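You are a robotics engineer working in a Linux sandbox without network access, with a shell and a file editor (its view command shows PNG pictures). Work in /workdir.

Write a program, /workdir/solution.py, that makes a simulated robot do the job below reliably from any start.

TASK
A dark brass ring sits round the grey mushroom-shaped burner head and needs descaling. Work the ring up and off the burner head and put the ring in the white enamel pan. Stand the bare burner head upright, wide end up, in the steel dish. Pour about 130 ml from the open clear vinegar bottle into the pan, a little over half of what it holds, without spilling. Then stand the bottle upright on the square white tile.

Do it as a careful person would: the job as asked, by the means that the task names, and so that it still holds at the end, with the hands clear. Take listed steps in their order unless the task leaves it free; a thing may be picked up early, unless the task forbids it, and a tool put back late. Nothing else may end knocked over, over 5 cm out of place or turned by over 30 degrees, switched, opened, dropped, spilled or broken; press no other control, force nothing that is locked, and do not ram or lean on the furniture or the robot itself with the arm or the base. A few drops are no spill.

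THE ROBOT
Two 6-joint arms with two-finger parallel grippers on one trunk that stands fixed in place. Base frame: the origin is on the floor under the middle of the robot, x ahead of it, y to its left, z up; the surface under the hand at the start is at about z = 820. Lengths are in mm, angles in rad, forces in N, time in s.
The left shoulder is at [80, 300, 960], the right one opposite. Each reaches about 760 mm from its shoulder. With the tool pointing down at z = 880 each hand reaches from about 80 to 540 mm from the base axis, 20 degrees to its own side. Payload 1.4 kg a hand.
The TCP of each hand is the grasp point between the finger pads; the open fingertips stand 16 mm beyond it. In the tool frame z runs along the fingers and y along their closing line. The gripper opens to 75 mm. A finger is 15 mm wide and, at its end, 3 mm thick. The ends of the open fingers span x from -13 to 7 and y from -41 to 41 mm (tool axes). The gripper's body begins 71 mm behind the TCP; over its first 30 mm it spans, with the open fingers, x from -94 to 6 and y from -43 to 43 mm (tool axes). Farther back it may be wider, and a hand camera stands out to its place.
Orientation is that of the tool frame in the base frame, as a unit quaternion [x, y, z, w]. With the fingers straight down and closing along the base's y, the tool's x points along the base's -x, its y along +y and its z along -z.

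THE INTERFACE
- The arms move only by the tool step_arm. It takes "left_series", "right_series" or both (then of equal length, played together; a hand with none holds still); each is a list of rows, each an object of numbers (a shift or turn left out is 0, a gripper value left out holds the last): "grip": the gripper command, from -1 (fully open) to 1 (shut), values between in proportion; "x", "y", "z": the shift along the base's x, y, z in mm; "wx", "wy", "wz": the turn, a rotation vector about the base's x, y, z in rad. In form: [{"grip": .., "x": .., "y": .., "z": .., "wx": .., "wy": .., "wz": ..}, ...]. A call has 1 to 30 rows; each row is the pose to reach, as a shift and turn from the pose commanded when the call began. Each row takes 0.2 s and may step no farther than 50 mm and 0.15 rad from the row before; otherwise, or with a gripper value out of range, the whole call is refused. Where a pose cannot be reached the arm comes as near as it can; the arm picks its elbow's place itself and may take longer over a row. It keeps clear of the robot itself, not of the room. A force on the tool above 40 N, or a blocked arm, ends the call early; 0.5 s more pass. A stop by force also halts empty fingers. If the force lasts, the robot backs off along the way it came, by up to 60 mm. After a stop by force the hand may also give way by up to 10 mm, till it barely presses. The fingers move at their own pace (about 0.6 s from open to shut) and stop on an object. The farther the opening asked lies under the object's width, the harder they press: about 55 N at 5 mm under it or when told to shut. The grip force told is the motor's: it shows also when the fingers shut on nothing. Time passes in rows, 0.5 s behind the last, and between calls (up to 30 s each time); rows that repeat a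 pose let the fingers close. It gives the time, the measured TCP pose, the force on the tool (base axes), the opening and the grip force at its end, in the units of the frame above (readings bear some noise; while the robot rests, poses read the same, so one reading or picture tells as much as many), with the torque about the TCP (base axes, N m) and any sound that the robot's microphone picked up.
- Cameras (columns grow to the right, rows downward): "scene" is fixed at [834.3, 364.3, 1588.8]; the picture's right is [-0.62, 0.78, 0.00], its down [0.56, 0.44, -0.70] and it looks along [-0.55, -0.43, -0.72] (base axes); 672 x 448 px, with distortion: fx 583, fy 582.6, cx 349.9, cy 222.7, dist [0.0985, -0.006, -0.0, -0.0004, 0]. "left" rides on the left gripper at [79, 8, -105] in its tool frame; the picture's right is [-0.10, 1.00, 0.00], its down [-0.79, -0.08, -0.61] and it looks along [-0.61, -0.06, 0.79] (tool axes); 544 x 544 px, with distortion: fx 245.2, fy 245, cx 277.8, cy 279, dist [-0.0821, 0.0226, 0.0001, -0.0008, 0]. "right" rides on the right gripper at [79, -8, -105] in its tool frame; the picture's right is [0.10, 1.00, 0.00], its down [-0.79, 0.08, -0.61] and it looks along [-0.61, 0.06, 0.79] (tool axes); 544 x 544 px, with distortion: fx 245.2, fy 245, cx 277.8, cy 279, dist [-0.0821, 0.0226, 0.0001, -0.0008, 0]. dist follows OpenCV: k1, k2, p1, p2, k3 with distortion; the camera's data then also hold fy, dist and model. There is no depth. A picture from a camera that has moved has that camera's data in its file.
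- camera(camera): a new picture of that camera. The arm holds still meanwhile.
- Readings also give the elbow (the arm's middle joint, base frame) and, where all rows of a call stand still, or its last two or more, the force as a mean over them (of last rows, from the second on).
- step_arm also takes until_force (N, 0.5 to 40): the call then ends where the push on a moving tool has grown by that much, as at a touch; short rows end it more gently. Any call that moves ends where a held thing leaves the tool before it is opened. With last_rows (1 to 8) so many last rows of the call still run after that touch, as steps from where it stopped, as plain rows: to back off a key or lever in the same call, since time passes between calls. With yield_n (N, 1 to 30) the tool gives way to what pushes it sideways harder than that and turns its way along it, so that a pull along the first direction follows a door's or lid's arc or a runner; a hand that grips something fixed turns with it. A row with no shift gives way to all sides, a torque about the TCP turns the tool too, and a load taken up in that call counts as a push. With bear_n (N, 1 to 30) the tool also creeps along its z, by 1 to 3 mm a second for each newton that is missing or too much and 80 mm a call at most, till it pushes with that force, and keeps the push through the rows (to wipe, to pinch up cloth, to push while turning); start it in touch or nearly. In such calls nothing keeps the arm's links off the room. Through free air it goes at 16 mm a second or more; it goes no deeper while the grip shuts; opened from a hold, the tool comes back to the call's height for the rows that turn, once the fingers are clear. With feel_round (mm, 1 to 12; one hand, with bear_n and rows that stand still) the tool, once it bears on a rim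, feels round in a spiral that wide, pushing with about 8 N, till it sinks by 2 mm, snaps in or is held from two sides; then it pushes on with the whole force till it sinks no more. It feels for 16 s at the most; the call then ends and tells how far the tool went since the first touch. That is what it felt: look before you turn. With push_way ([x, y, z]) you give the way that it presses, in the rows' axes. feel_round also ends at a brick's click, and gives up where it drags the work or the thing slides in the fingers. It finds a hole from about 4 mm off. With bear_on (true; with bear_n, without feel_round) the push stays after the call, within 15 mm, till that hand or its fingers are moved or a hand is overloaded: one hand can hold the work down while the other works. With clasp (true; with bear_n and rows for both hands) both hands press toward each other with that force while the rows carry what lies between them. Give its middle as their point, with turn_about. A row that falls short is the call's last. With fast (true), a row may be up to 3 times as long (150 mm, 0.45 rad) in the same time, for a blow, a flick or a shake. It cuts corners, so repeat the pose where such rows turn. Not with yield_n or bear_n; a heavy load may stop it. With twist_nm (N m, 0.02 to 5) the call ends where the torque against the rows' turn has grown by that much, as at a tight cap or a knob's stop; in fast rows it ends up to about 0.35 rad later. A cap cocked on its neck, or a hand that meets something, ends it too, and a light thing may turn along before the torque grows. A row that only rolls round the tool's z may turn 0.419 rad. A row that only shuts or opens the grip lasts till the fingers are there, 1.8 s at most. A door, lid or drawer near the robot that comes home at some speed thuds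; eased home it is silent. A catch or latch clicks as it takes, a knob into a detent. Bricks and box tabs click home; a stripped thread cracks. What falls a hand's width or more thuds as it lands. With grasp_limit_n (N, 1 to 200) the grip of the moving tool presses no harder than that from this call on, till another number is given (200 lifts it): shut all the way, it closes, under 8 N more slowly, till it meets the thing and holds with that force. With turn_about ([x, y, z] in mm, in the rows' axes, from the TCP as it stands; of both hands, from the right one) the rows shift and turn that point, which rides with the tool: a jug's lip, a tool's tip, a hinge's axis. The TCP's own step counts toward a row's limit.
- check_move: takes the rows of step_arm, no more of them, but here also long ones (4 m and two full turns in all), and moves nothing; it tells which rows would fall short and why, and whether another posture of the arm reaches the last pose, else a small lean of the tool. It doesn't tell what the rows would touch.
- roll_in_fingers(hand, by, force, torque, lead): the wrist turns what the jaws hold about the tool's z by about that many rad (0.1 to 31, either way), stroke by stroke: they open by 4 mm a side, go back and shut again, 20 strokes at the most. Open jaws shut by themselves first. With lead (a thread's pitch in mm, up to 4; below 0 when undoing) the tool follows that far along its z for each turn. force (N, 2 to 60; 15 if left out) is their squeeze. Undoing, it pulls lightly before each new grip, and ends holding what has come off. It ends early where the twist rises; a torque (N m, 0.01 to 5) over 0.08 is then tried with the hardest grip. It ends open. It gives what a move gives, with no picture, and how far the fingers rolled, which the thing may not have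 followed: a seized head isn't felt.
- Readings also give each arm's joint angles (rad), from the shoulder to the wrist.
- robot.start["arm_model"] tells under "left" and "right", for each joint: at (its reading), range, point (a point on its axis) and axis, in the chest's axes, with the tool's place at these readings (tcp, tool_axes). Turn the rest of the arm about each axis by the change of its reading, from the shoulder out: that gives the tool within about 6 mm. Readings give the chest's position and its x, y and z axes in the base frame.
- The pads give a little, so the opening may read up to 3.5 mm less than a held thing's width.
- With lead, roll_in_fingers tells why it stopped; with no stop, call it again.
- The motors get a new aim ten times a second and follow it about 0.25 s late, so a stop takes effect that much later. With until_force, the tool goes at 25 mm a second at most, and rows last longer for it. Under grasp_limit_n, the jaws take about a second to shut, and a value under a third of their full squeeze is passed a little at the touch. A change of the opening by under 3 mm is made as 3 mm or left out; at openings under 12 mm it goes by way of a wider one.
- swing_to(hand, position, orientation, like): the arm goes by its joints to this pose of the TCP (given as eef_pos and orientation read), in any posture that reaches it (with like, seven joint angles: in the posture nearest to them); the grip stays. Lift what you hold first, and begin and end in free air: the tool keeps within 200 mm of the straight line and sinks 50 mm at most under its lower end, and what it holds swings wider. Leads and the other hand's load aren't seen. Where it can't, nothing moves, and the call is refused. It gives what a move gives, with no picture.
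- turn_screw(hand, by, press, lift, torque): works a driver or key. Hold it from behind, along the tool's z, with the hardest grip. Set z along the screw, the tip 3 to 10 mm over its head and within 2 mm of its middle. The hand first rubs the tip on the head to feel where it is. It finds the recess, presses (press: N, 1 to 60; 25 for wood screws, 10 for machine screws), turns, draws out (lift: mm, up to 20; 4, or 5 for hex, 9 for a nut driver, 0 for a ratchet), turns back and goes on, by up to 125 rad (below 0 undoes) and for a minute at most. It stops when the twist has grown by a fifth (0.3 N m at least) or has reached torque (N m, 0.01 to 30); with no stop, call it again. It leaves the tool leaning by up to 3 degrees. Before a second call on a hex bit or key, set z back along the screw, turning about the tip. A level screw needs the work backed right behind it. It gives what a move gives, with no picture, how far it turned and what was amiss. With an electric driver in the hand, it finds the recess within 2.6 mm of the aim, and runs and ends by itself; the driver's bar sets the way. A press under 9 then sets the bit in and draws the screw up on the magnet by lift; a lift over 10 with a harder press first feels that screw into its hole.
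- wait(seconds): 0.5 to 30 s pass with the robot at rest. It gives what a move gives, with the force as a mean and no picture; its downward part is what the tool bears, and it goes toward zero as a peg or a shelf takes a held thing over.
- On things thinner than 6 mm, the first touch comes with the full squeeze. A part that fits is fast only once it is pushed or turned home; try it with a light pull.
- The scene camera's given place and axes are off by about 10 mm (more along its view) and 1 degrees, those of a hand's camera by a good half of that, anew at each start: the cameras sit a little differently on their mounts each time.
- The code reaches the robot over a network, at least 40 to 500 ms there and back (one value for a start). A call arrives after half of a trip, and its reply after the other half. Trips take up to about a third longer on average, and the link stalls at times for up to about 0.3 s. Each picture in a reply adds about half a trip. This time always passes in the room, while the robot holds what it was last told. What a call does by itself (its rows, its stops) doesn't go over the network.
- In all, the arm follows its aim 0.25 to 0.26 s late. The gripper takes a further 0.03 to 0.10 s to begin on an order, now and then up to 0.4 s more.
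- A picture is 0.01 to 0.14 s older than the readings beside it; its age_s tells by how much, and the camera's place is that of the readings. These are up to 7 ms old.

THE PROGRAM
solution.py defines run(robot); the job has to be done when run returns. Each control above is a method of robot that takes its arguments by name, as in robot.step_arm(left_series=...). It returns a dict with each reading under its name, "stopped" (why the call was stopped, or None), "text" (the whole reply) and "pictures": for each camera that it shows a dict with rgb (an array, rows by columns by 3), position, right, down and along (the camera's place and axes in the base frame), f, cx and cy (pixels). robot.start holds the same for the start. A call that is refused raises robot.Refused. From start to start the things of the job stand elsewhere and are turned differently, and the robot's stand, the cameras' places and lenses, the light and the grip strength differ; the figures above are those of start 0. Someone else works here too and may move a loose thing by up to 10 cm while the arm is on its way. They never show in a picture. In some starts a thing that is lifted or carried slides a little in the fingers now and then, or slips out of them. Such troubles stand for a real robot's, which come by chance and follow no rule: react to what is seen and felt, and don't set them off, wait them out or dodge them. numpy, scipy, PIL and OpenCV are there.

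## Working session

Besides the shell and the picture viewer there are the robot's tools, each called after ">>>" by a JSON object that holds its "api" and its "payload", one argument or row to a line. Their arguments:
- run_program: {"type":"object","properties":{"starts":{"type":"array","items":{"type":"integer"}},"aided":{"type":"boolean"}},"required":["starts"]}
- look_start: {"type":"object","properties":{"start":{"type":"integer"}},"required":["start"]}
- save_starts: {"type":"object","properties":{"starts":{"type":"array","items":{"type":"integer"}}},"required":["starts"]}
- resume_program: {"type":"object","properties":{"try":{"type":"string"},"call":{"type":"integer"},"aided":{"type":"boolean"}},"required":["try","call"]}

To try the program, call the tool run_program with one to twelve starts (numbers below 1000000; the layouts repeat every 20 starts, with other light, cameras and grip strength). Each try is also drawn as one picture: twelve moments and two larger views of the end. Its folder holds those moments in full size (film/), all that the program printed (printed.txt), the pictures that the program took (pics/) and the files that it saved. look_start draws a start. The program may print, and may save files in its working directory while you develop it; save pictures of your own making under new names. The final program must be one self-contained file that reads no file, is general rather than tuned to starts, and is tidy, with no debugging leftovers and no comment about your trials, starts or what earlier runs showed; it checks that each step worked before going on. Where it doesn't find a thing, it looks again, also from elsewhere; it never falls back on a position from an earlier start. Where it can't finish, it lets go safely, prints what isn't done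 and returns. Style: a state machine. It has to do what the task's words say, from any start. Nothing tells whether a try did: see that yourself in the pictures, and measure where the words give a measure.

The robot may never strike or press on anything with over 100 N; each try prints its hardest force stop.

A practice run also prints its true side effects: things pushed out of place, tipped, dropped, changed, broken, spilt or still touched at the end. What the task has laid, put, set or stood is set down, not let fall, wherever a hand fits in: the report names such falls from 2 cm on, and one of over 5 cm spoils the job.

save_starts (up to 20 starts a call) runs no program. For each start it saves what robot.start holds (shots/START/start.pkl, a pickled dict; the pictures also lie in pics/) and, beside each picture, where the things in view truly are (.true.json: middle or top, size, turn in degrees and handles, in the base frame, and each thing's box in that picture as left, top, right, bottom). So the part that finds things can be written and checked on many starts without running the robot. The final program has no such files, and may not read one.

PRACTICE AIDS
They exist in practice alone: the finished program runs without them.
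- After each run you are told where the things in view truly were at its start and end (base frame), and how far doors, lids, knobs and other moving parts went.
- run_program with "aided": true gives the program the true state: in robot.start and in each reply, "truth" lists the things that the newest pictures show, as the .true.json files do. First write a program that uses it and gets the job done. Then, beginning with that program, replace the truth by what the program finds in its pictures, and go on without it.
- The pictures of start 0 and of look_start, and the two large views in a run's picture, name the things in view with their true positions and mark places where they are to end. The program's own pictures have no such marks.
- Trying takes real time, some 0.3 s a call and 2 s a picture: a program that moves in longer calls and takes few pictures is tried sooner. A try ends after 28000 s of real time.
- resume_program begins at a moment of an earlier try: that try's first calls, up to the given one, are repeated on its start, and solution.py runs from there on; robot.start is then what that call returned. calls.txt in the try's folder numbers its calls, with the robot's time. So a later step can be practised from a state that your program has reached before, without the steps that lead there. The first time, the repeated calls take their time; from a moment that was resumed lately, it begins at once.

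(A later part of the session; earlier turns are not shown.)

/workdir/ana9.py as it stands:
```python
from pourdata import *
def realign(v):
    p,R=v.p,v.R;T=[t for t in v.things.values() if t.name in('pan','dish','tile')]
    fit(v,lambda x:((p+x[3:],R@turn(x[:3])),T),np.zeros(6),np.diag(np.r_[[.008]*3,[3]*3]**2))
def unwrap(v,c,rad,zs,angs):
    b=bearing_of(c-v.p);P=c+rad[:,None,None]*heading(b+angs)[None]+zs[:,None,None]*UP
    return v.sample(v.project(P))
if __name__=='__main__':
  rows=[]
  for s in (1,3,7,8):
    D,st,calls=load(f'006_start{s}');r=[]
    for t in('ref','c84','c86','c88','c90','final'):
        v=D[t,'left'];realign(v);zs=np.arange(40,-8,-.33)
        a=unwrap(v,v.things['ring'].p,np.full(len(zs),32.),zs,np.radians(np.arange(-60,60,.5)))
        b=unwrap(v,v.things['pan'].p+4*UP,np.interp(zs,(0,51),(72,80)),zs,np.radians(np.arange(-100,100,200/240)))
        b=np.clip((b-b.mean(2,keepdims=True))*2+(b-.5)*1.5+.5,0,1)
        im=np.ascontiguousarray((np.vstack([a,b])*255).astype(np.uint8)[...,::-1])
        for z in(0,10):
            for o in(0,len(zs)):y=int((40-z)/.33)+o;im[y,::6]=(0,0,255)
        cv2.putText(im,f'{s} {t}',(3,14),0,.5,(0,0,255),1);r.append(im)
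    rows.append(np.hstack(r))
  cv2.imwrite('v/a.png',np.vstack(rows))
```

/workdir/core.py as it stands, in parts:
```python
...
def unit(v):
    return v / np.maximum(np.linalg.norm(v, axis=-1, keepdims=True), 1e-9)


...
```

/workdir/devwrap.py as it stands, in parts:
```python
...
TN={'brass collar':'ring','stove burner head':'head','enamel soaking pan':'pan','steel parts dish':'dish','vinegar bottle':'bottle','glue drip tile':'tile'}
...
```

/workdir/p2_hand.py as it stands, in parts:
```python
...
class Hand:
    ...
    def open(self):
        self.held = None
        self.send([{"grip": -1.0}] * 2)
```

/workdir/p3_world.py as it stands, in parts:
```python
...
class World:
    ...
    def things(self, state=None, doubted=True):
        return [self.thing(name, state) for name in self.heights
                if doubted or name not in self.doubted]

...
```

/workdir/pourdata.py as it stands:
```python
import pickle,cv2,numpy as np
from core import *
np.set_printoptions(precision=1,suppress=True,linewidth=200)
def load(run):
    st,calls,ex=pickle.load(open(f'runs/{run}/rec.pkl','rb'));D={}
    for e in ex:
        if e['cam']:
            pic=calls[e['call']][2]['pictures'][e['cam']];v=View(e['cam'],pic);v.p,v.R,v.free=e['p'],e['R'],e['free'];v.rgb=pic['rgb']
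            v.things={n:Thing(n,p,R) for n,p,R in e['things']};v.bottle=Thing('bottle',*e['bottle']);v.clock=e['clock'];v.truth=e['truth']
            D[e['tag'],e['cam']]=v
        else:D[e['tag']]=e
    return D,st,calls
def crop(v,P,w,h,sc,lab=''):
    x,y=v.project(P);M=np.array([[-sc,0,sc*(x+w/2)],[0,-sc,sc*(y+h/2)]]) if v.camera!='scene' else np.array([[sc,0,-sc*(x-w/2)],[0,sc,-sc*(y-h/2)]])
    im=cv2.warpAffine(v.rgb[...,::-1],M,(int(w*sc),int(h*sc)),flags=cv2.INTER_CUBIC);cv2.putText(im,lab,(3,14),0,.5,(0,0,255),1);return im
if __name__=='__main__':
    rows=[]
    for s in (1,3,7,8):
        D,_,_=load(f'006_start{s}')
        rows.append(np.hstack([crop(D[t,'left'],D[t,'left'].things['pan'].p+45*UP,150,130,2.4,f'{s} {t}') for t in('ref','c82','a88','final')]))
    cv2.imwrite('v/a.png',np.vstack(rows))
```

View /workdir/v/a.png

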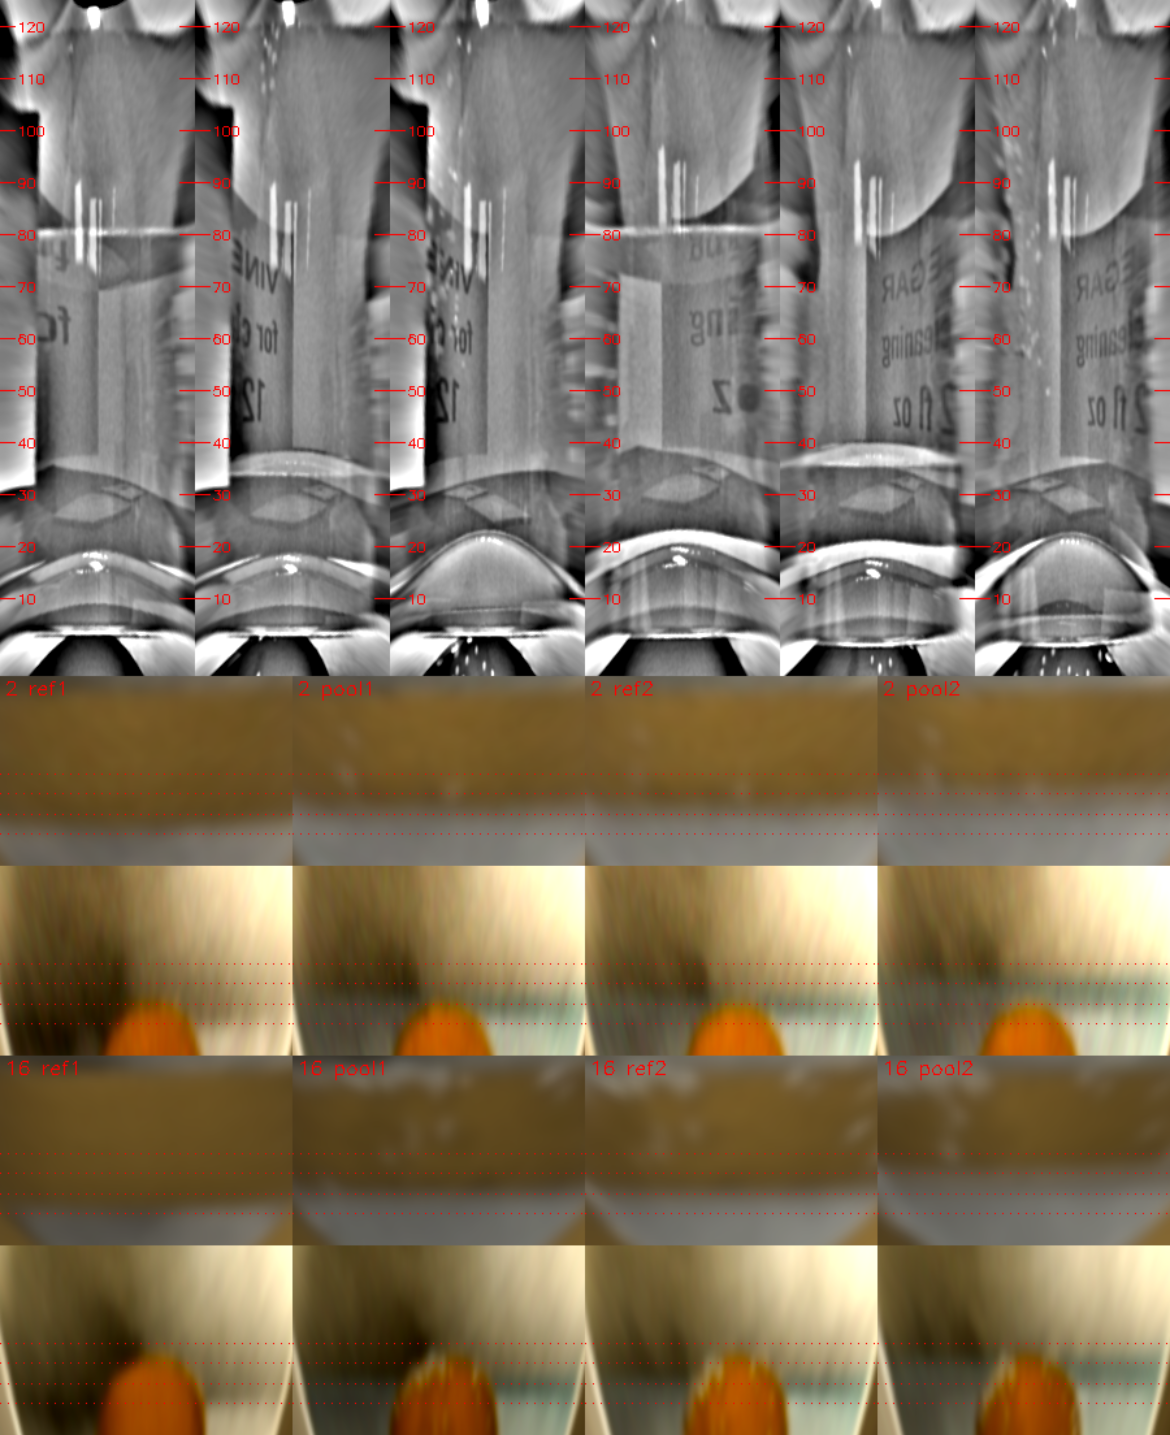

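```bash
cd /workdir
cat > ana12.py <<'E'
from ana9 import *
import matplotlib; matplotlib.use('Agg'); import matplotlib.pyplot as plt
E
python ana12.py 2>&1 | tail -1
cat > ana12.py <<'E'
from ana9 import *
def vrem(t,R=30.,rn=11.4,z1=115,z2=152):
    z=np.arange(2.25,175,.5);r=np.interp(z,(z1,z2),(R,rn));t=np.radians(t)
    c=np.clip(((175-z)*np.cos(t)/np.sin(t)-rn)/r,-1,1)   # liquid where u<c*r
    return (r*r*(np.arcsin(c)+c*np.sqrt(1-c*c)+np.pi/2)).sum()*.5/1e3
def edges(v,ring):
    zs=np.arange(-8,46,.25);a=unwrap(v,ring.p,np.full(len(zs),33.),zs,np.radians(np.arange(-36,36.1,1.5)))
    y=(a[...,:2].mean(2)-a[...,2])/(a.mean(2)+.05);pr=np.median(y,1)
    top=np.median(pr[(zs>16)&(zs<28)]);lo=pr[zs<16].min();hi=pr[zs>28].min()
    i=np.argmin(np.where(zs<16,pr,9));k=i+np.argmax(pr[i:]>(top+lo)/2);e=np.interp((top+lo)/2,pr[k-1:k+1],zs[k-1:k+1])
    j=np.argmin(np.where(zs>28,pr,9));k=j-np.argmax(pr[j::-1]>(top+hi)/2);f=np.interp((top+hi)/2,pr[k:k+2][::-1],zs[k:k+2][::-1])
    return e,f,lo,top
if __name__=='__main__':
  print([(t,round(vrem(t))) for t in(76,78,80,82,84,86,88,90,92,94,96,104)])
  for run,true in(('006_start1',133),('006_start3',120),('006_start7',127),('006_start8',124),('007_start2',132),('007_start16',129)):
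    D,st,calls=load(run);o=[];e0=None
    for k,v in D.items():
        if k[1]=='left' and k[0][0] in 'rcfp' or k in[('a88','left'),('b88','left'),('a92','left'),('b92','left')]:
            realign(v);e,f,lo,top=edges(v,v.things['ring'])
            if e0 is None:e0=e;f0=f;o.append('el %.0f ref %.1f %.1f |'%(np.degrees(np.arcsin(unit(v.p-v.things['ring'].p)[2])),e,f));continue
            o.append('%s %.1f(%.1f)'%(k[0],e-e0,f-f0))
    print(run,true,*o)
E
python ana12.py
```

```text
ModuleNotFoundError: No module named 'matplotlib'
[(76, 293), (78, 269), (80, 241), (82, 212), (84, 182), (86, 152), (88, 123), (90, 95), (92, 68), (94, 44), (96, 25), (104, 1)]
006_start1 133 el 36 ref 0.7 35.6 | c73 -0.0(0.3) c76 0.1(0.5) c78 -0.0(0.5) c80 -0.0(0.4) c82 0.0(0.4) c84 0.4(-0.2) c86 1.0(-0.1) a88 1.2(-0.2) b88 2.6(-0.2) c88 3.0(-0.5) c90 4.0(-1.1) a92 4.5(-1.1) b92 5.2(-1.3) c92 5.5(-1.4) final 5.3(-1.7)
006_start3 120 el 41 ref 0.9 35.8 | c73 0.1(0.0) c76 0.0(0.1) c78 -0.1(-0.0) c80 -0.0(0.1) c82 0.0(0.0) c84 -0.0(0.0) c86 0.7(-0.0) a88 0.5(-0.2) b88 1.4(-0.3) c88 1.7(-0.1) c90 3.3(-2.6) a92 3.7(-3.2) b92 5.0(-3.1) c92 4.8(-3.2) final 4.7(-3.2)
006_start7 127 el 46 ref 1.2 36.0 | c73 0.0(0.0) c76 -0.1(0.1) c78 0.0(-0.1) c80 -0.0(-0.0) c82 0.4(-0.8) c84 0.2(-3.3) c86 1.1(-4.2) a88 1.4(-5.0) b88 2.2(-4.6) c88 2.8(-4.2) c90 4.1(-3.7) a92 4.0(-3.5) b92 4.9(-4.3) c92 4.9(-3.3) final 4.8(-3.2)
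006_start8 124 el 41 ref 1.4 35.1 | c73 -0.2(0.0) c76 -0.4(0.4) c78 -0.0(0.4) c80 -0.4(0.5) c82 -0.2(0.4) c84 0.3(0.0) c86 0.5(-0.7) a88 0.6(-0.4) b88 1.4(-0.7) c88 1.0(-0.4) c90 3.2(-0.3) a92 2.9(0.0) b92 3.9(-0.7) c92 4.2(-0.2) final 4.1(-0.2)
007_start2 132 el 46 ref 1.5 35.7 | pool1 4.9(-0.4) ref2 4.9(-0.3) pool2 9.1(-0.3)
007_start16 129 el 41 ref 0.9 35.3 | pool1 4.4(-3.4) ref2 4.6(-1.7) pool2 9.6(-1.8)
```

```bash
cd /workdir; cat > tr.py <<'E'
import pickle,sys
from devwrap import TN
st,calls,ex=pickle.load(open(f'runs/{sys.argv[1]}/rec.pkl','rb'));last={}
for i,(n,k,r) in enumerate([(0,0,st)]+calls):
    for t in r.get('truth') or []:
        m=TN.get(t['name'])
        if m in sys.argv[2:]:
            v=(t['centre'],t['tilt'])
            if last.get(m)!=v:print(i,m,v);last[m]=v
E
python tr.py 006_start3 pan ring; sed -n 12,24p runs/006_start3/log.txt | cut -c1-150; python tr.py 006_start7 head | head -5; sed -n 3,16p runs/006_start7/log.txt | cut -c1-220; ls runs/006_start7/pics | head -40 | grep png | tr '\n' ' '
```

```text
0 ring ([550.0, 0.0, 837.0], 0)
0 pan ([680.0, 10.0, 848.0], 0)
21 ring ([549.0, 1.0, 838.0], 0)
22 ring ([547.0, 0.0, 904.0], 1)
26 ring ([668.0, 8.0, 921.0], 7)
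29 ring ([669.0, 8.0, 921.0], 7)
30 ring ([671.0, 4.0, 862.0], 1)
31 ring ([670.0, 3.0, 848.0], 0)
32 ring ([670.0, 3.0, 847.0], 1)
34 ring ([673.0, 3.0, 853.0], 1)
35 ring ([673.0, 4.0, 843.0], 2)
36 ring ([673.0, 2.0, 841.0], 0)
36 pan ([680.0, 8.0, 848.0], 0)
37 pan ([679.0, 8.0, 848.0], 0)
[20 56s]   settle r err [ 1.  -1.1 -0.6] [ 0.   0.  -0.1]
[21 57s]   shut 69.0
[22 60s]   glide r 1 [548.2  -7.6 924.9] err [-0.7 -1.3 -7.2] [-0.6  1.1 -0. ]
[25 60s] look slr pan +1-5 89:10/81:8/84:5 | head +2-4 42:6/32:8/44:8 | tile +1-4 94:9/92:8/- | dish +2-5 84:5/84:10/85:7 | bottle +1-4 57:10/59:4/-
[25 60s] hold ring w 69.0 p [20.2  0.3 22.1] axis 39.1 -0.0 tilt 2.4 sup 0.90 err [ 3.1 -4.2 -0.4] true tilt 1
[26 65s]   glide r 2 [668.6  -1.5 926.7] err [-1.3  0.4  4.8] [ 0.1 -0.  -0. ]
[29 65s] look slr pan +2-5 83:8/77:9/87:7 | head +2-4 51:5/36:9/- | tile +0-4 94:9/92:10/- | dish +3-4 -/86:10/- | bottle +1-4 60:10/62:5/-
[29 65s] hold ring w 69.0 p [19.8  0.7 22.3] axis 39.1 0.5 tilt 6.1 sup 0.88 err [ 2.3 -4.4 -0.9] true tilt 7
[30 69s]   glide r 1 [668.9  -2.5 865.5] err [-0.3  0.5  7.5] [ 0.3 -0.6 -0.1]
[34 74s]   settle r err [1.7 0.9 2.3] [ 0.1 -0.5 -0.2]
[35 76s]   glide r 1 [668.9  -2.5 849.5] err [1.8 0.8 3.8] [ 0.4 -0.5  0. ]
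[37 80s]   glide r 1 [661.3  -6.2 917.4] err [ -1.6  -1.  -11.9] [-0.4  1.4  0.1]
[40 80s] look slr pan +2-4 77:8/58:8/83:10 | head +2-3 50:3/37:9/69:2 | tile +1-3 94:9/92:10/- | dish +2-3 -/84:10/- | bottle +1-3 61:10/65:4/- | ring
0 head ([450.0, -50.0, 845.0], 0)
50 head ([450.0, -51.0, 845.0], 0)
51 head ([449.0, -49.0, 908.0], 1)
55 head ([388.0, 86.0, 906.0], 3)
59 head ([388.0, 86.0, 871.0], 3)
[3 8s] look s 
[6 8s] look slr pan +20-23 4:1/29:9/12:10 | ring +4+2 -/77:6/81:8 | head -5+6 -/44:5/23:5 | tile +10-0 93:10/83:10/92:5 | dish +0+4 61:2/87:10/77:10 | bottle +7+2 65:10/57:10/58:9
[6 8s] grasp ring right 50 sw 0
[7 39s]   glide r 1 [395.5 -85.6 911.4] err [ 1.2 -0.6  1.9] [-0.1 -0.  -0.1]
[10 39s] look slr pan +6+6 48:3/76:9/80:7 | ring +7+4 -/73:6/83:7 | head -3+8 -/37:5/25:5 | tile +12+3 -/41:2/- | dish +3+4 -/86:10/81:8 | bottle +10+5 63:10/57:10/42:7
[11 44s]   glide r 1 [406.6 -78.2 861.4] err [ 0.3 -0.1  1.3] [ 0.1 -0.2 -0.1]
[14 44s] look slr pan +6+6 47:3/76:9/77:5 | ring +7+4 -/74:6/81:7 | head -3+8 -/37:5/36:5 | tile +12+3 -/-/- | dish +3+3 -/84:10/86:5 | bottle +10+6 63:9/54:8/37:5
[15 47s]   settle r err [-0.3 -0.1 -0.7] [-0.   0.   0.2]
[16 49s]   glide r 1 [453.  -48.5 851.4] err [-0.8 -0.3  0.4] [ 0.  -0.1  0.1]
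[16 49s]   settle r err [-0.8 -0.3  0.4] [ 0.  -0.1  0.1]
[17 51s]   shut 69.1
[18 54s]   glide r 1 [452.9 -48.4 927.7] err [-0.7 -1.6 -5.1] [-0.3  0.6 -0. ]
[21 54s] look slr pan +5+6 49:3/80:8/78:5 | head? -3+8 -/-3:7/4:8 | tile +11+5 84:3/87:10/- | dish +4+3 -/80:10/87:7 | bottle +9+6 42:2/-/42:3
[21 54s] hold ring w 69.1 p [17.2  0.1 28.1] axis 49.8 -0.0 tilt 0.9 sup 0.89 err [ 6.1  4.  -0.8] true tilt 1
000_left.png 000_right.png 000_scene.png 004_scene.png 005_scene.png 006_left.png 007_right.png 010_scene.png 011_left.png 012_right.png 014_scene.png 015_left.png 016_right.png 022_scene.png 023_left.png 024_right.png 027_scene.png 028_left.png 029_right.png 037_scene.png 
```

```bash
cd /workdir; ls; wc -l p*.py
```

```text
__pycache__
ana1.py
ana10.py
ana11.py
ana12.py
ana2.py
ana3.py
ana4.py
ana5.py
ana6.py
ana7.py
ana8.py
ana9.py
build.sh
core.py
dev.py
dev_pour.py
dev_weigh.py
devwrap.py
kin.py
layouts.py
mont.py
p1_vision.py
p2_hand.py
p3_world.py
p4_job.py
pics
pourdata.py
runs
shots
solution.py
start0
t_plan.py
t_plan2.py
t_scene.py
tr.py
v
vis.py
  459 p1_vision.py
  211 p2_hand.py
  391 p3_world.py
  130 p4_job.py
   21 pourdata.py
 1212 total
```

```bash
cd /workdir; cat p1_vision.py
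```

```text
"""Ring into the pan, burner head into the dish, vinegar into the pan, bottle onto the tile.

The things are found by fitting their outlines to the pictures. The same fits keep track of how
far each hand truly lies from its readings. The job itself is a state machine (class Job).
Lengths are in mm, angles in rad, all in the base frame unless said otherwise.
"""
import collections
import copy
import functools
import itertools

import cv2
import numpy as np
from scipy.ndimage import gaussian_filter1d
from scipy.spatial.distance import cdist
from scipy.spatial.transform import Rotation

TABLE = 820.0
UP = np.array([0.0, 0.0, 1.0])
BENCH = ((300.0, 790.0), (-440.0, 330.0))       # where things are looked for: x range, y range

# Round things: convex parts, each a profile of (radius, height over the foot).
PROFILES = {
    "pan": [[(74.0, 4.0), (82.0, 55.0)]],
    "dish": [[(60.0, 0.0), (75.0, 42.0)]],
    "ring": [[(34.0, 0.0), (34.0, 35.3)]],
    "head": [[(20.0, 0.0), (20.0, 4.5)], [(8.0, 4.5), (8.0, 36.5)], [(24.0, 36.5), (24.0, 46.5)]],
    "bottle": [[(27.0, 1.0), (30.8, 5.0), (30.8, 115.0), (12.4, 152.0), (12.4, 175.0)]],
}
TILE_HALF = 45.0
RADIUS = {"pan": 82.0, "dish": 75.0, "ring": 34.0, "head": 24.0, "bottle": 31.0, "tile": 55.0}
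HEIGHT = {"pan": 55.0, "dish": 42.0, "ring": 35.0, "head": 50.0, "bottle": 175.0, "tile": 6.0}
FLOOR = {"pan": 4.0, "dish": 14.0, "tile": 6.0}  # height at which other things stand on these

# What marks an outline: inside brighter, inside yellower, inside greener, any edge.
CUES = {"pan": (1, 0, 0, 0), "tile": (1, 0, 0, 0), "ring": (0, 1, 0, 0), "dish": (0, 0, 0, 1),
        "head": (0, 0, 0.2, 0.8), "bottle": (0, 0, 0.4, 0.6), "finger": (-1, 0, 0, 0)}

# Outline of a finger as its hand's camera sees it (tool frame, y from the pad's face).
FINGER = np.array([(5.6, 27.8, -58.6), (5.6, 7.6, -9.2), (5.7, 2.9, 15.6), (5.7, 0.5, 18.4),
                   (-7.3, -0.2, 15.3), (-49.3, 2.0, -32.5)])


def turn(vector):
    return Rotation.from_rotvec(vector).as_matrix()


def turn_vector(matrix):
    return Rotation.from_matrix(matrix).as_rotvec()


def unit(v):
    return v / np.maximum(np.linalg.norm(v, axis=-1, keepdims=True), 1e-9)


def heading(angle):
    """Level unit vector(s) at this angle from the x axis."""
    return np.stack([np.cos(angle), np.sin(angle), np.zeros_like(angle)], -1)


def flat_distance(a, b):
    return np.linalg.norm((np.asarray(a) - b)[..., :2], axis=-1)


def bearing_of(v):
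    return np.arctan2(v[1], v[0])


def jacobian(function, x, step=0.01):
    """Value and forward-difference Jacobian of a function."""
    value = function(x)
    return value, np.stack([(function(x + d) - value) / step for d in step * np.eye(len(x))], -1)


# ---------------------------------------------------------------------------------- shapes

class Thing:
    """A thing of the job: the middle of its foot (p) and its axes (R)."""

    def __init__(self, name, p, R=None):
        self.name = name
        self.p = np.array(p, float)
        self.R = np.eye(3) if R is None else R

    def to_base(self, local):
        return local @ self.R.T + self.p

    def to_local(self, points):
        return (points - self.p) @ self.R

    def moved(self, p, R):
        """The same thing, seen from a frame in which the present one lies at this pose."""
        return Thing(self.name, R @ self.p + p, R @ self.R)

    def tilt(self):
        return np.arccos(np.clip(self.R[2, 2], -1, 1))

    def outline(self, eye, step):
        """Local points, tangents and outward directions of the edges that face the eye."""
        eye = self.to_local(eye)
        if self.name == "tile":
            pieces = self._tile_edges(step)
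        else:
            pieces = [piece for profile in PROFILES[self.name]
                      for piece in self._round_edges(profile, eye, step)]
        return [np.vstack(column) for column in zip(*pieces)]

    @staticmethod
    def _tile_edges(step):
        along = np.arange(4 - TILE_HALF, TILE_HALF - 3, step)[:, None]
        ones = np.ones_like(along)
        for out in heading(np.arange(4) * np.pi / 2):
            tangent = np.cross(UP, out)
            yield TILE_HALF * out + along * tangent + HEIGHT["tile"] * UP, ones * tangent, ones * out

    def _round_edges(self, profile, eye, step):
        distance, bearing = max(np.hypot(eye[0], eye[1]), 1.0), bearing_of(eye)
        is_stem = profile[0][0] < 10
        # A face shows where the cosine of the angle from the bearing is over its limit.
        limits = [-np.inf if eye[2] < profile[0][1] else np.inf]
        for (r0, z0), (r1, z1) in zip(profile, profile[1:]):
            limit = (r0 + (r1 - r0) / (z1 - z0) * (eye[2] - z0)) / distance
            limits.append(limit)
            count = int((z1 - z0) / step)
            if abs(limit) < 1 and count and self.name != "dish":
                share = (np.arange(count)[:, None] + 0.5) / count
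                for out in heading(bearing + np.array([1, -1]) * np.arccos(limit)):
                    low, high = out * r0 + z0 * UP, out * r1 + z1 * UP
                    yield (low + share * (high - low), np.tile(unit(high - low), (count, 1)),
                           np.tile(out, (count, 1)))
        limits.append(-np.inf if eye[2] > profile[-1][1] else np.inf)
        middle = (profile[0][1] + profile[-1][1]) / 2
        for k, (r, z) in enumerate(profile):
            is_top = k == len(profile) - 1
            if is_stem or (self.name == "dish" and not is_top) or (r < 15 and not is_top):
                continue
            angles = np.arange(0, 2 * np.pi, step / r)
            below, above = (np.cos(angles - bearing) > limits[k + j] for j in (0, 1))
            rim_shows = is_top and self.name in ("pan", "dish", "head")
            shown = below | above if rim_shows else below ^ above
            out = heading(angles[shown])
            points, tangents = out * r + z * UP, np.cross(UP, out)
            across = unit(np.cross(tangents, eye - points))
            across *= np.sign((across * (points - middle * UP)).sum(1))[:, None]
            yield points, tangents, np.where((below ^ above)[shown, None], across, out)

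    def hides(self, points, eye, margin):
        """Which of the points this thing hides from the eye."""
        hidden = np.zeros(len(points), bool)
        start = self.to_local(points)
        way = self.to_local(eye) - start
        rise = np.where(abs(way[:, 2]) < 1e-6, 1e-6, way[:, 2])
        nearest = -(start * way)[:, :2].sum(1) / np.maximum((way[:, :2] ** 2).sum(1), 1e-9)
        for profile in PROFILES.get(self.name, ()):
            r, z = np.array(profile).T
            at_foot, at_top = (z[0] - start[:, 2]) / rise, (z[-1] - start[:, 2]) / rise
            first = np.maximum(np.minimum(at_foot, at_top), 0)
            last = np.minimum(np.maximum(at_foot, at_top), 1)
            closest = start + way * np.clip(nearest, first, last)[:, None]
            hit = (first < last) & (flat_distance(closest, 0)
                                    < np.interp(closest[:, 2], z, r) + margin)
            if self.name in FLOOR:
                leaves = flat_distance(start + way * at_top[:, None], 0)
                by_wall = (start[:, 2] < z[-1]) & ((at_top < 0) | (leaves > r[-1] - 2 - margin))
                hit = np.where(flat_distance(start, 0) < r[-1] - 4, by_wall, hit)
            hidden |= hit
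        return hidden

    def distance(self, points):
        """Distance of points from the thing's material, below 0 within it."""
        local = self.to_local(points)
        r, z = flat_distance(local, 0), local[..., 2]
        if self.name in ("pan", "dish"):
            wall_r, wall_z = np.array(PROFILES[self.name][0]).T
            aside = abs(r - np.interp(z, wall_z, wall_r) + 1) - 1
        elif self.name == "bottle":
            aside = r - np.interp(z, (115, 152), (31, 13))
        else:
            aside = r - RADIUS[self.name]
        beyond = np.maximum(z - HEIGHT[self.name], -z)
        return np.where((aside > 0) & (beyond > 0), np.hypot(aside, beyond),
                        np.maximum(aside, beyond))


class Fingers(Thing):
    """The two fingers of a hand, in its tool frame."""

    def __init__(self, width):
        super().__init__("finger", np.zeros(3))
        self.width = width

    def outline(self, eye, step):
        pieces = []
        for side in (1, -1):
            corners = (FINGER + [0, self.width / 2, 0]) * [1, side, 1]
            for a, b in zip(corners, corners[1:]):
                count = max(1, int(np.linalg.norm(b - a) / (2 * step)))
                points = a + (np.arange(count)[:, None] + 0.5) / count * (b - a)
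                pieces.append((points, np.tile(unit(b - a), (count, 1)),
                               side * unit(np.cross(b - a, eye - points))))
        return [np.vstack(column) for column in zip(*pieces)]


def rest_height(name, points, others):
    """Height of the foot of this thing, if it stands at these points."""
    z = np.full(np.shape(points)[:-1], TABLE)
    for other in others:
        if other.name in FLOOR and name not in FLOOR:
            z[flat_distance(points, other.p) < 0.8 * RADIUS[other.name]] = TABLE + FLOOR[other.name]
    return z


# -------------------------------------------------------------------------------- pictures

class View:
    """A picture with its camera's place (p) and axes (R: right, down, along)."""

    def __init__(self, camera, picture):
        self.camera = camera
        self.p = np.array(picture["position"], float)
        self.R = Rotation.from_matrix(
            np.c_[picture["right"], picture["down"], picture["along"]]).as_matrix()
        self.focal = np.array([picture["f"], picture.get("fy", picture["f"])])
        self.centre = np.array([picture["cx"], picture["cy"]])
        self.dist = np.array(picture.get("dist", np.zeros(5)), float)
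        self.image = cv2.GaussianBlur(np.asarray(picture["rgb"], np.float32) / 255, (0, 0), 0.7)
        self.free = np.zeros(self.image.shape[:2], np.uint8)     # pixels that show the room
        self.free[4:-4, 4:-4] = 1
        self.placed = None      # the camera's pose as a function of its error state
        self.blockers = []      # things in the hands, which may hide others
        self._maps = {}

    def pixels(self, seen):
        """Pixels of points given in the camera's axes."""
        depth = np.maximum(seen[..., 2], 1.0)
        x, y = np.clip(seen[..., 0] / depth, -2, 2), np.clip(seen[..., 1] / depth, -2, 2)
        k1, k2, p1, p2, k3 = self.dist
        r2 = x * x + y * y
        gain = 1 + r2 * (k1 + r2 * (k2 + r2 * k3))
        return np.stack([x * gain + 2 * p1 * x * y + p2 * (r2 + 2 * x * x),
                         y * gain + 2 * p2 * x * y + p1 * (r2 + 2 * y * y)],
                        -1) * self.focal + self.centre

    def project(self, points):
        return self.pixels((points - self.p) @ self.R)

    def blank_out(self, points, margin):
        """Marks the pixels within the hull of these points as showing nothing of use."""
        points = points[(points - self.p) @ self.R[:, 2] > 20]
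        if len(points) < 3:
            return
        hull = cv2.convexHull(np.rint(self.project(points)).astype(np.int32))
        cv2.fillConvexPoly(self.free, hull, 0)
        cv2.polylines(self.free, [hull], True, 0, 2 * margin)

    @staticmethod
    def nearest(image, uv):
        rows = np.clip(np.rint(uv[..., 1]), 0, image.shape[0] - 1).astype(int)
        columns = np.clip(np.rint(uv[..., 0]), 0, image.shape[1] - 1).astype(int)
        return image[rows, columns]

    def sample(self, uv):
        """Colours at a two-dimensional array of pixels."""
        uv = uv.astype(np.float32)
        return cv2.remap(self.image, uv[..., 0], uv[..., 1], cv2.INTER_LINEAR,
                         borderMode=cv2.BORDER_REPLICATE)

    def edge_maps(self, blur):
        """Direction fields of the edges, two channels for each of the CUES."""
        if not self._maps:
            red, green, blue = np.log(self.image + 0.08).transpose(2, 0, 1)
            fields = []
            for channel, smooth, faint in (((red + green + blue) / 3, 0.6, 0.06),
                                           ((red + green) / 2 - blue, 1.0, 0.04),
                                           (green - red, 1.5, 0.01)):
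                channel = cv2.GaussianBlur(channel, (0, 0), smooth)
                slope = (cv2.Sobel(channel, cv2.CV_32F, 1, 0)
                         + 1j * cv2.Sobel(channel, cv2.CV_32F, 0, 1)) / 8
                fields.append(-slope / np.hypot(abs(slope), faint))
                if len(fields) == 1:
                    any_edge = slope ** 2 / (abs(slope) ** 2 + 0.018 ** 2)
            parts = [part * self.free for f in fields + [any_edge] for part in (f.real, f.imag)]
            self._maps[0] = np.dstack(parts).astype(np.float32)
        if blur not in self._maps:
            self._maps[blur] = np.dstack([cv2.GaussianBlur(half.copy(), (0, 0), blur)
                                          for half in np.split(self._maps[0], 2, axis=2)])
        return self._maps[blur]

    @staticmethod
    def cue_weights(name, normals):
        bright, yellow, green, edge = CUES[name]
        x, y = normals.T
        return np.c_[bright * normals, yellow * normals, green * normals,
                     edge * (x * x - y * y), edge * 2 * x * y].astype(np.float32)

    def agreement(self, uv, weights, blur):
        """How well edges lie under these pixels, from about 0 to 1, for each pixel."""
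        return np.einsum("...nk,nk->...n", self.nearest(self.edge_maps(blur), uv), weights)

    def edges(self, thing, others=(), spacing=4.0, framed=True):
        """Local points and pixel normals of the visible outline, and the share of it they are."""
        step = np.clip(spacing * np.linalg.norm(thing.p - self.p) / self.focal[0], 1.5, 12.0)
        local, tangents, outward = thing.outline(self.p, step)
        points = thing.to_base(local)
        uv = self.project(points)
        normals = unit(self.project(thing.to_base(local + 0.3 * tangents)) - uv) @ [[0, -1], [1, 0]]
        out = self.project(thing.to_base(local + 0.3 * outward)) - uv
        normals *= np.where((normals * out).sum(1) < 0, -1, 1)[:, None]
        shown = self.nearest(self.free, uv) > 0 if framed else np.ones(len(uv), bool)
        if thing.name == "head":
            shown &= ~thing.hides(thing.to_base(local + 1.5 * outward), self.p, 0.0)
        for other in [*others, *self.blockers]:
            if other.name != thing.name:
                shown &= ~other.hides(points, self.p, 2.0)
        return local[shown], normals[shown], shown.mean()

    def support(self, thing, others=()):
        """Agreement of the picture with the thing's visible outline, and the visible share."""
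        local, normals, share = self.edges(thing, others)
        if len(local) < 8:
            return 0.0, 0.0
        uv = self.project(thing.to_base(local))
        return self.agreement(uv, self.cue_weights(thing.name, normals), 1.0).mean(), share

    def match(self, name, uv, normals, reach):
        """The best edge within reach of each pixel along its normal: its distance and a weight."""
        offsets = np.arange(-reach - 3, reach + 3.01, 0.5)
        line = uv[:, None] + offsets[:, None] * normals[:, None]
        aside = (normals @ [[0, 1], [-1, 0]])[:, None]
        colour = sum(self.sample(line + k * aside) for k in (-1.5, 0, 1.5)) / 3

        def slope(values):
            return 2 * gaussian_filter1d(values, 1.4, axis=1, order=1)

        change, level = slope(colour), colour.mean((1, 2))[:, None] + 0.1
        if name == "ring":
            strength = -0.7 * slope((colour[..., :2].mean(2) - colour[..., 2])
                                    / (colour.mean(2) + 0.08))
        elif CUES[name][0]:
            strength = -CUES[name][0] * change.mean(2) / level
        else:
            strength = np.sqrt((change ** 2).mean(2)
                               + 9 * (change[..., 1] - change[..., 0]) ** 2) / level
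        peaks = ((strength >= np.roll(strength, 1, 1)) & (strength > np.roll(strength, -1, 1))
                 & (abs(offsets) <= reach) & (strength > 0))
        merit = np.where(peaks, np.sqrt(abs(strength)) * np.exp(-0.5 * (offsets / reach) ** 2), -1)
        best, rows = np.clip(merit.argmax(1), 1, len(offsets) - 2), np.arange(len(uv))
        before, top, after = (strength[rows, best + k] for k in (-1, 0, 1))
        fine = 0.25 * np.clip((before - after) / np.minimum(before - 2 * top + after, -1e-9), -1, 1)
        weight = np.where(peaks[rows, best], top ** 2 / (top ** 2 + 0.025 ** 2), 0.0)
        return offsets[best] + fine, weight


def fit(view, model, mean, covariance, others=()):
    """Lays outlines on a picture's edges, starting from a Gaussian belief about a state.

    model(state) gives the camera's pose and a list of things; the others only hide parts.
    Leaves the view at its fitted pose and returns the new mean and covariance.
    """
    root = np.linalg.cholesky(covariance)
    z, information = np.zeros(len(mean)), np.eye(len(mean))

    def outlines(spacing):
        (view.p, view.R), things = model(mean + root @ z)
        local, normals, _ = zip(*(view.edges(t, [*things, *others], spacing) for t in things))

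        def pixels(state):
            (p, R), moved = model(mean + root @ state)
            return view.pixels((np.vstack([t.to_base(a) for t, a in zip(moved, local)]) - p) @ R)

        uv, slopes = jacobian(pixels, z)
        names = np.repeat([t.name for t in things], [len(a) for a in local])
        return names, uv, np.vstack(normals), slopes

    for reach in (None, 5.0, 3.0, 2.5):
        names, uv, normals, slopes = outlines(4.0 if reach else 6.0)
        if len(uv) < 10:
            break
        J = np.einsum("nk,nks->ns", normals, slopes)
        if reach is None:
            weights = np.zeros((len(uv), 8), np.float32)
            for name in set(names):
                weights[names == name] = view.cue_weights(name, normals[names == name])
            ways = np.linalg.svd(J, full_matrices=False)[2][:8].T
            z = ways @ best_mixture(view, uv, slopes @ ways, weights)
            continue
        gaps, weights = np.zeros(len(uv)), np.zeros(len(uv))
        for name in set(names):
            own = names == name
            gaps[own], weights[own] = view.match(name, uv[own], normals[own], reach)
        change = np.zeros(len(z))
        for _ in range(5):
            weighted = J.T * weights / (1 + ((J @ change - gaps) / (0.25 * reach)) ** 2)
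            information = np.eye(len(z)) + weighted @ J
            change = np.linalg.solve(information, weighted @ gaps - z)
        z = z + change
    view.p, view.R = model(mean + root @ z)[0]
    return mean + root @ z, root @ np.linalg.solve(information, root.T)


def best_mixture(view, uv, ways, weights):
    """Searches the mixture of some unit-normal ways of shifting pixels that lays them on edges."""
    random = np.random.default_rng(0)

    def merit(tries, blur):
        shifted = uv + np.tensordot(tries, ways, (1, 2))
        return view.agreement(shifted, weights, blur).mean(1) * np.exp(-0.012 * (tries ** 2).sum(1))

    tries = 1.2 * random.normal(size=(2500, ways.shape[2]))
    tries[0] = 0
    for blur, spread in ((4.0, 0.35), (4.0, 0.2), (2.0, 0.15), (2.0, 0.08), (1.0, 0.05)):
        tries = np.repeat(tries[np.argsort(-merit(tries, blur))[:16]], 25, 0)
        tries += spread * random.normal(size=tries.shape) * (np.arange(400) % 25 > 0)[:, None]
    return tries[merit(tries, 1.0).argmax()]


def fit_free(view, thing, spread, others=()):
    """The thing as it fits the picture best, free to tilt and shift by about (rad, mm)."""
    camera, pivot = (view.p, view.R), thing.to_base(HEIGHT[thing.name] / 2 * UP)

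    def model(x):
        Q = turn(x[:3])
        return camera, [thing.moved(pivot - Q @ pivot + x[3:], Q)]

    return model(fit(view, model, np.zeros(6), np.diag(np.repeat(spread, 3) ** 2), others)[0])[1][0]


def search(views, name, area, others, step=4.0):
    """The likeliest place of an upright thing within ((x0, x1), (y0, y1)), or None."""
    others = [other for other in others if other.name != name]
    cell = np.arange(-28.0, 28.0, step) + step / 2
    cell = np.array([(x, y, 0.0) for x in cell for y in cell])
    yaws = np.radians(np.arange(0, 90, 7.5)) if name == "tile" else [0.0]
    axes = [np.arange(low + 28, high + 28, 56.0) for low, high in area]
    best, best_merit = None, 0.0
    for x, y, yaw in itertools.product(*axes, yaws):
        thing = Thing(name, (x, y, TABLE), turn(yaw * UP))
        shifts = cell + np.outer(rest_height(name, thing.p + cell, others) - TABLE, UP)
        total, shown = np.zeros(len(shifts)), np.zeros(len(shifts))
        for view in views:
            local, normals, _ = view.edges(thing, (), 6.0, framed=False)
            points = thing.to_base(local) + shifts[:, None]
            uv = view.project(points)
            free = view.nearest(view.free, uv) > 0
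            if not free.any():
                continue
            for other in others:
                free &= ~other.hides(points.reshape(-1, 3), view.p, 2.0).reshape(free.shape)
            total += (view.agreement(uv, view.cue_weights(name, normals), 2.0) * free).mean(1)
            shown += free.mean(1)
        merit = total / (shown + 0.35)
        for other in others:
            if {name, other.name} != {"ring", "head"}:
                room = 0.85 * (RADIUS[name] + RADIUS[other.name])
                merit[(flat_distance(thing.p + shifts, other.p) < room)
                      & (abs(TABLE + shifts[:, 2] - other.p[2]) < 1)] = 0
        if merit.max() > best_merit:
            best, best_merit = Thing(name, thing.p + shifts[merit.argmax()], thing.R), merit.max()
    return best
```

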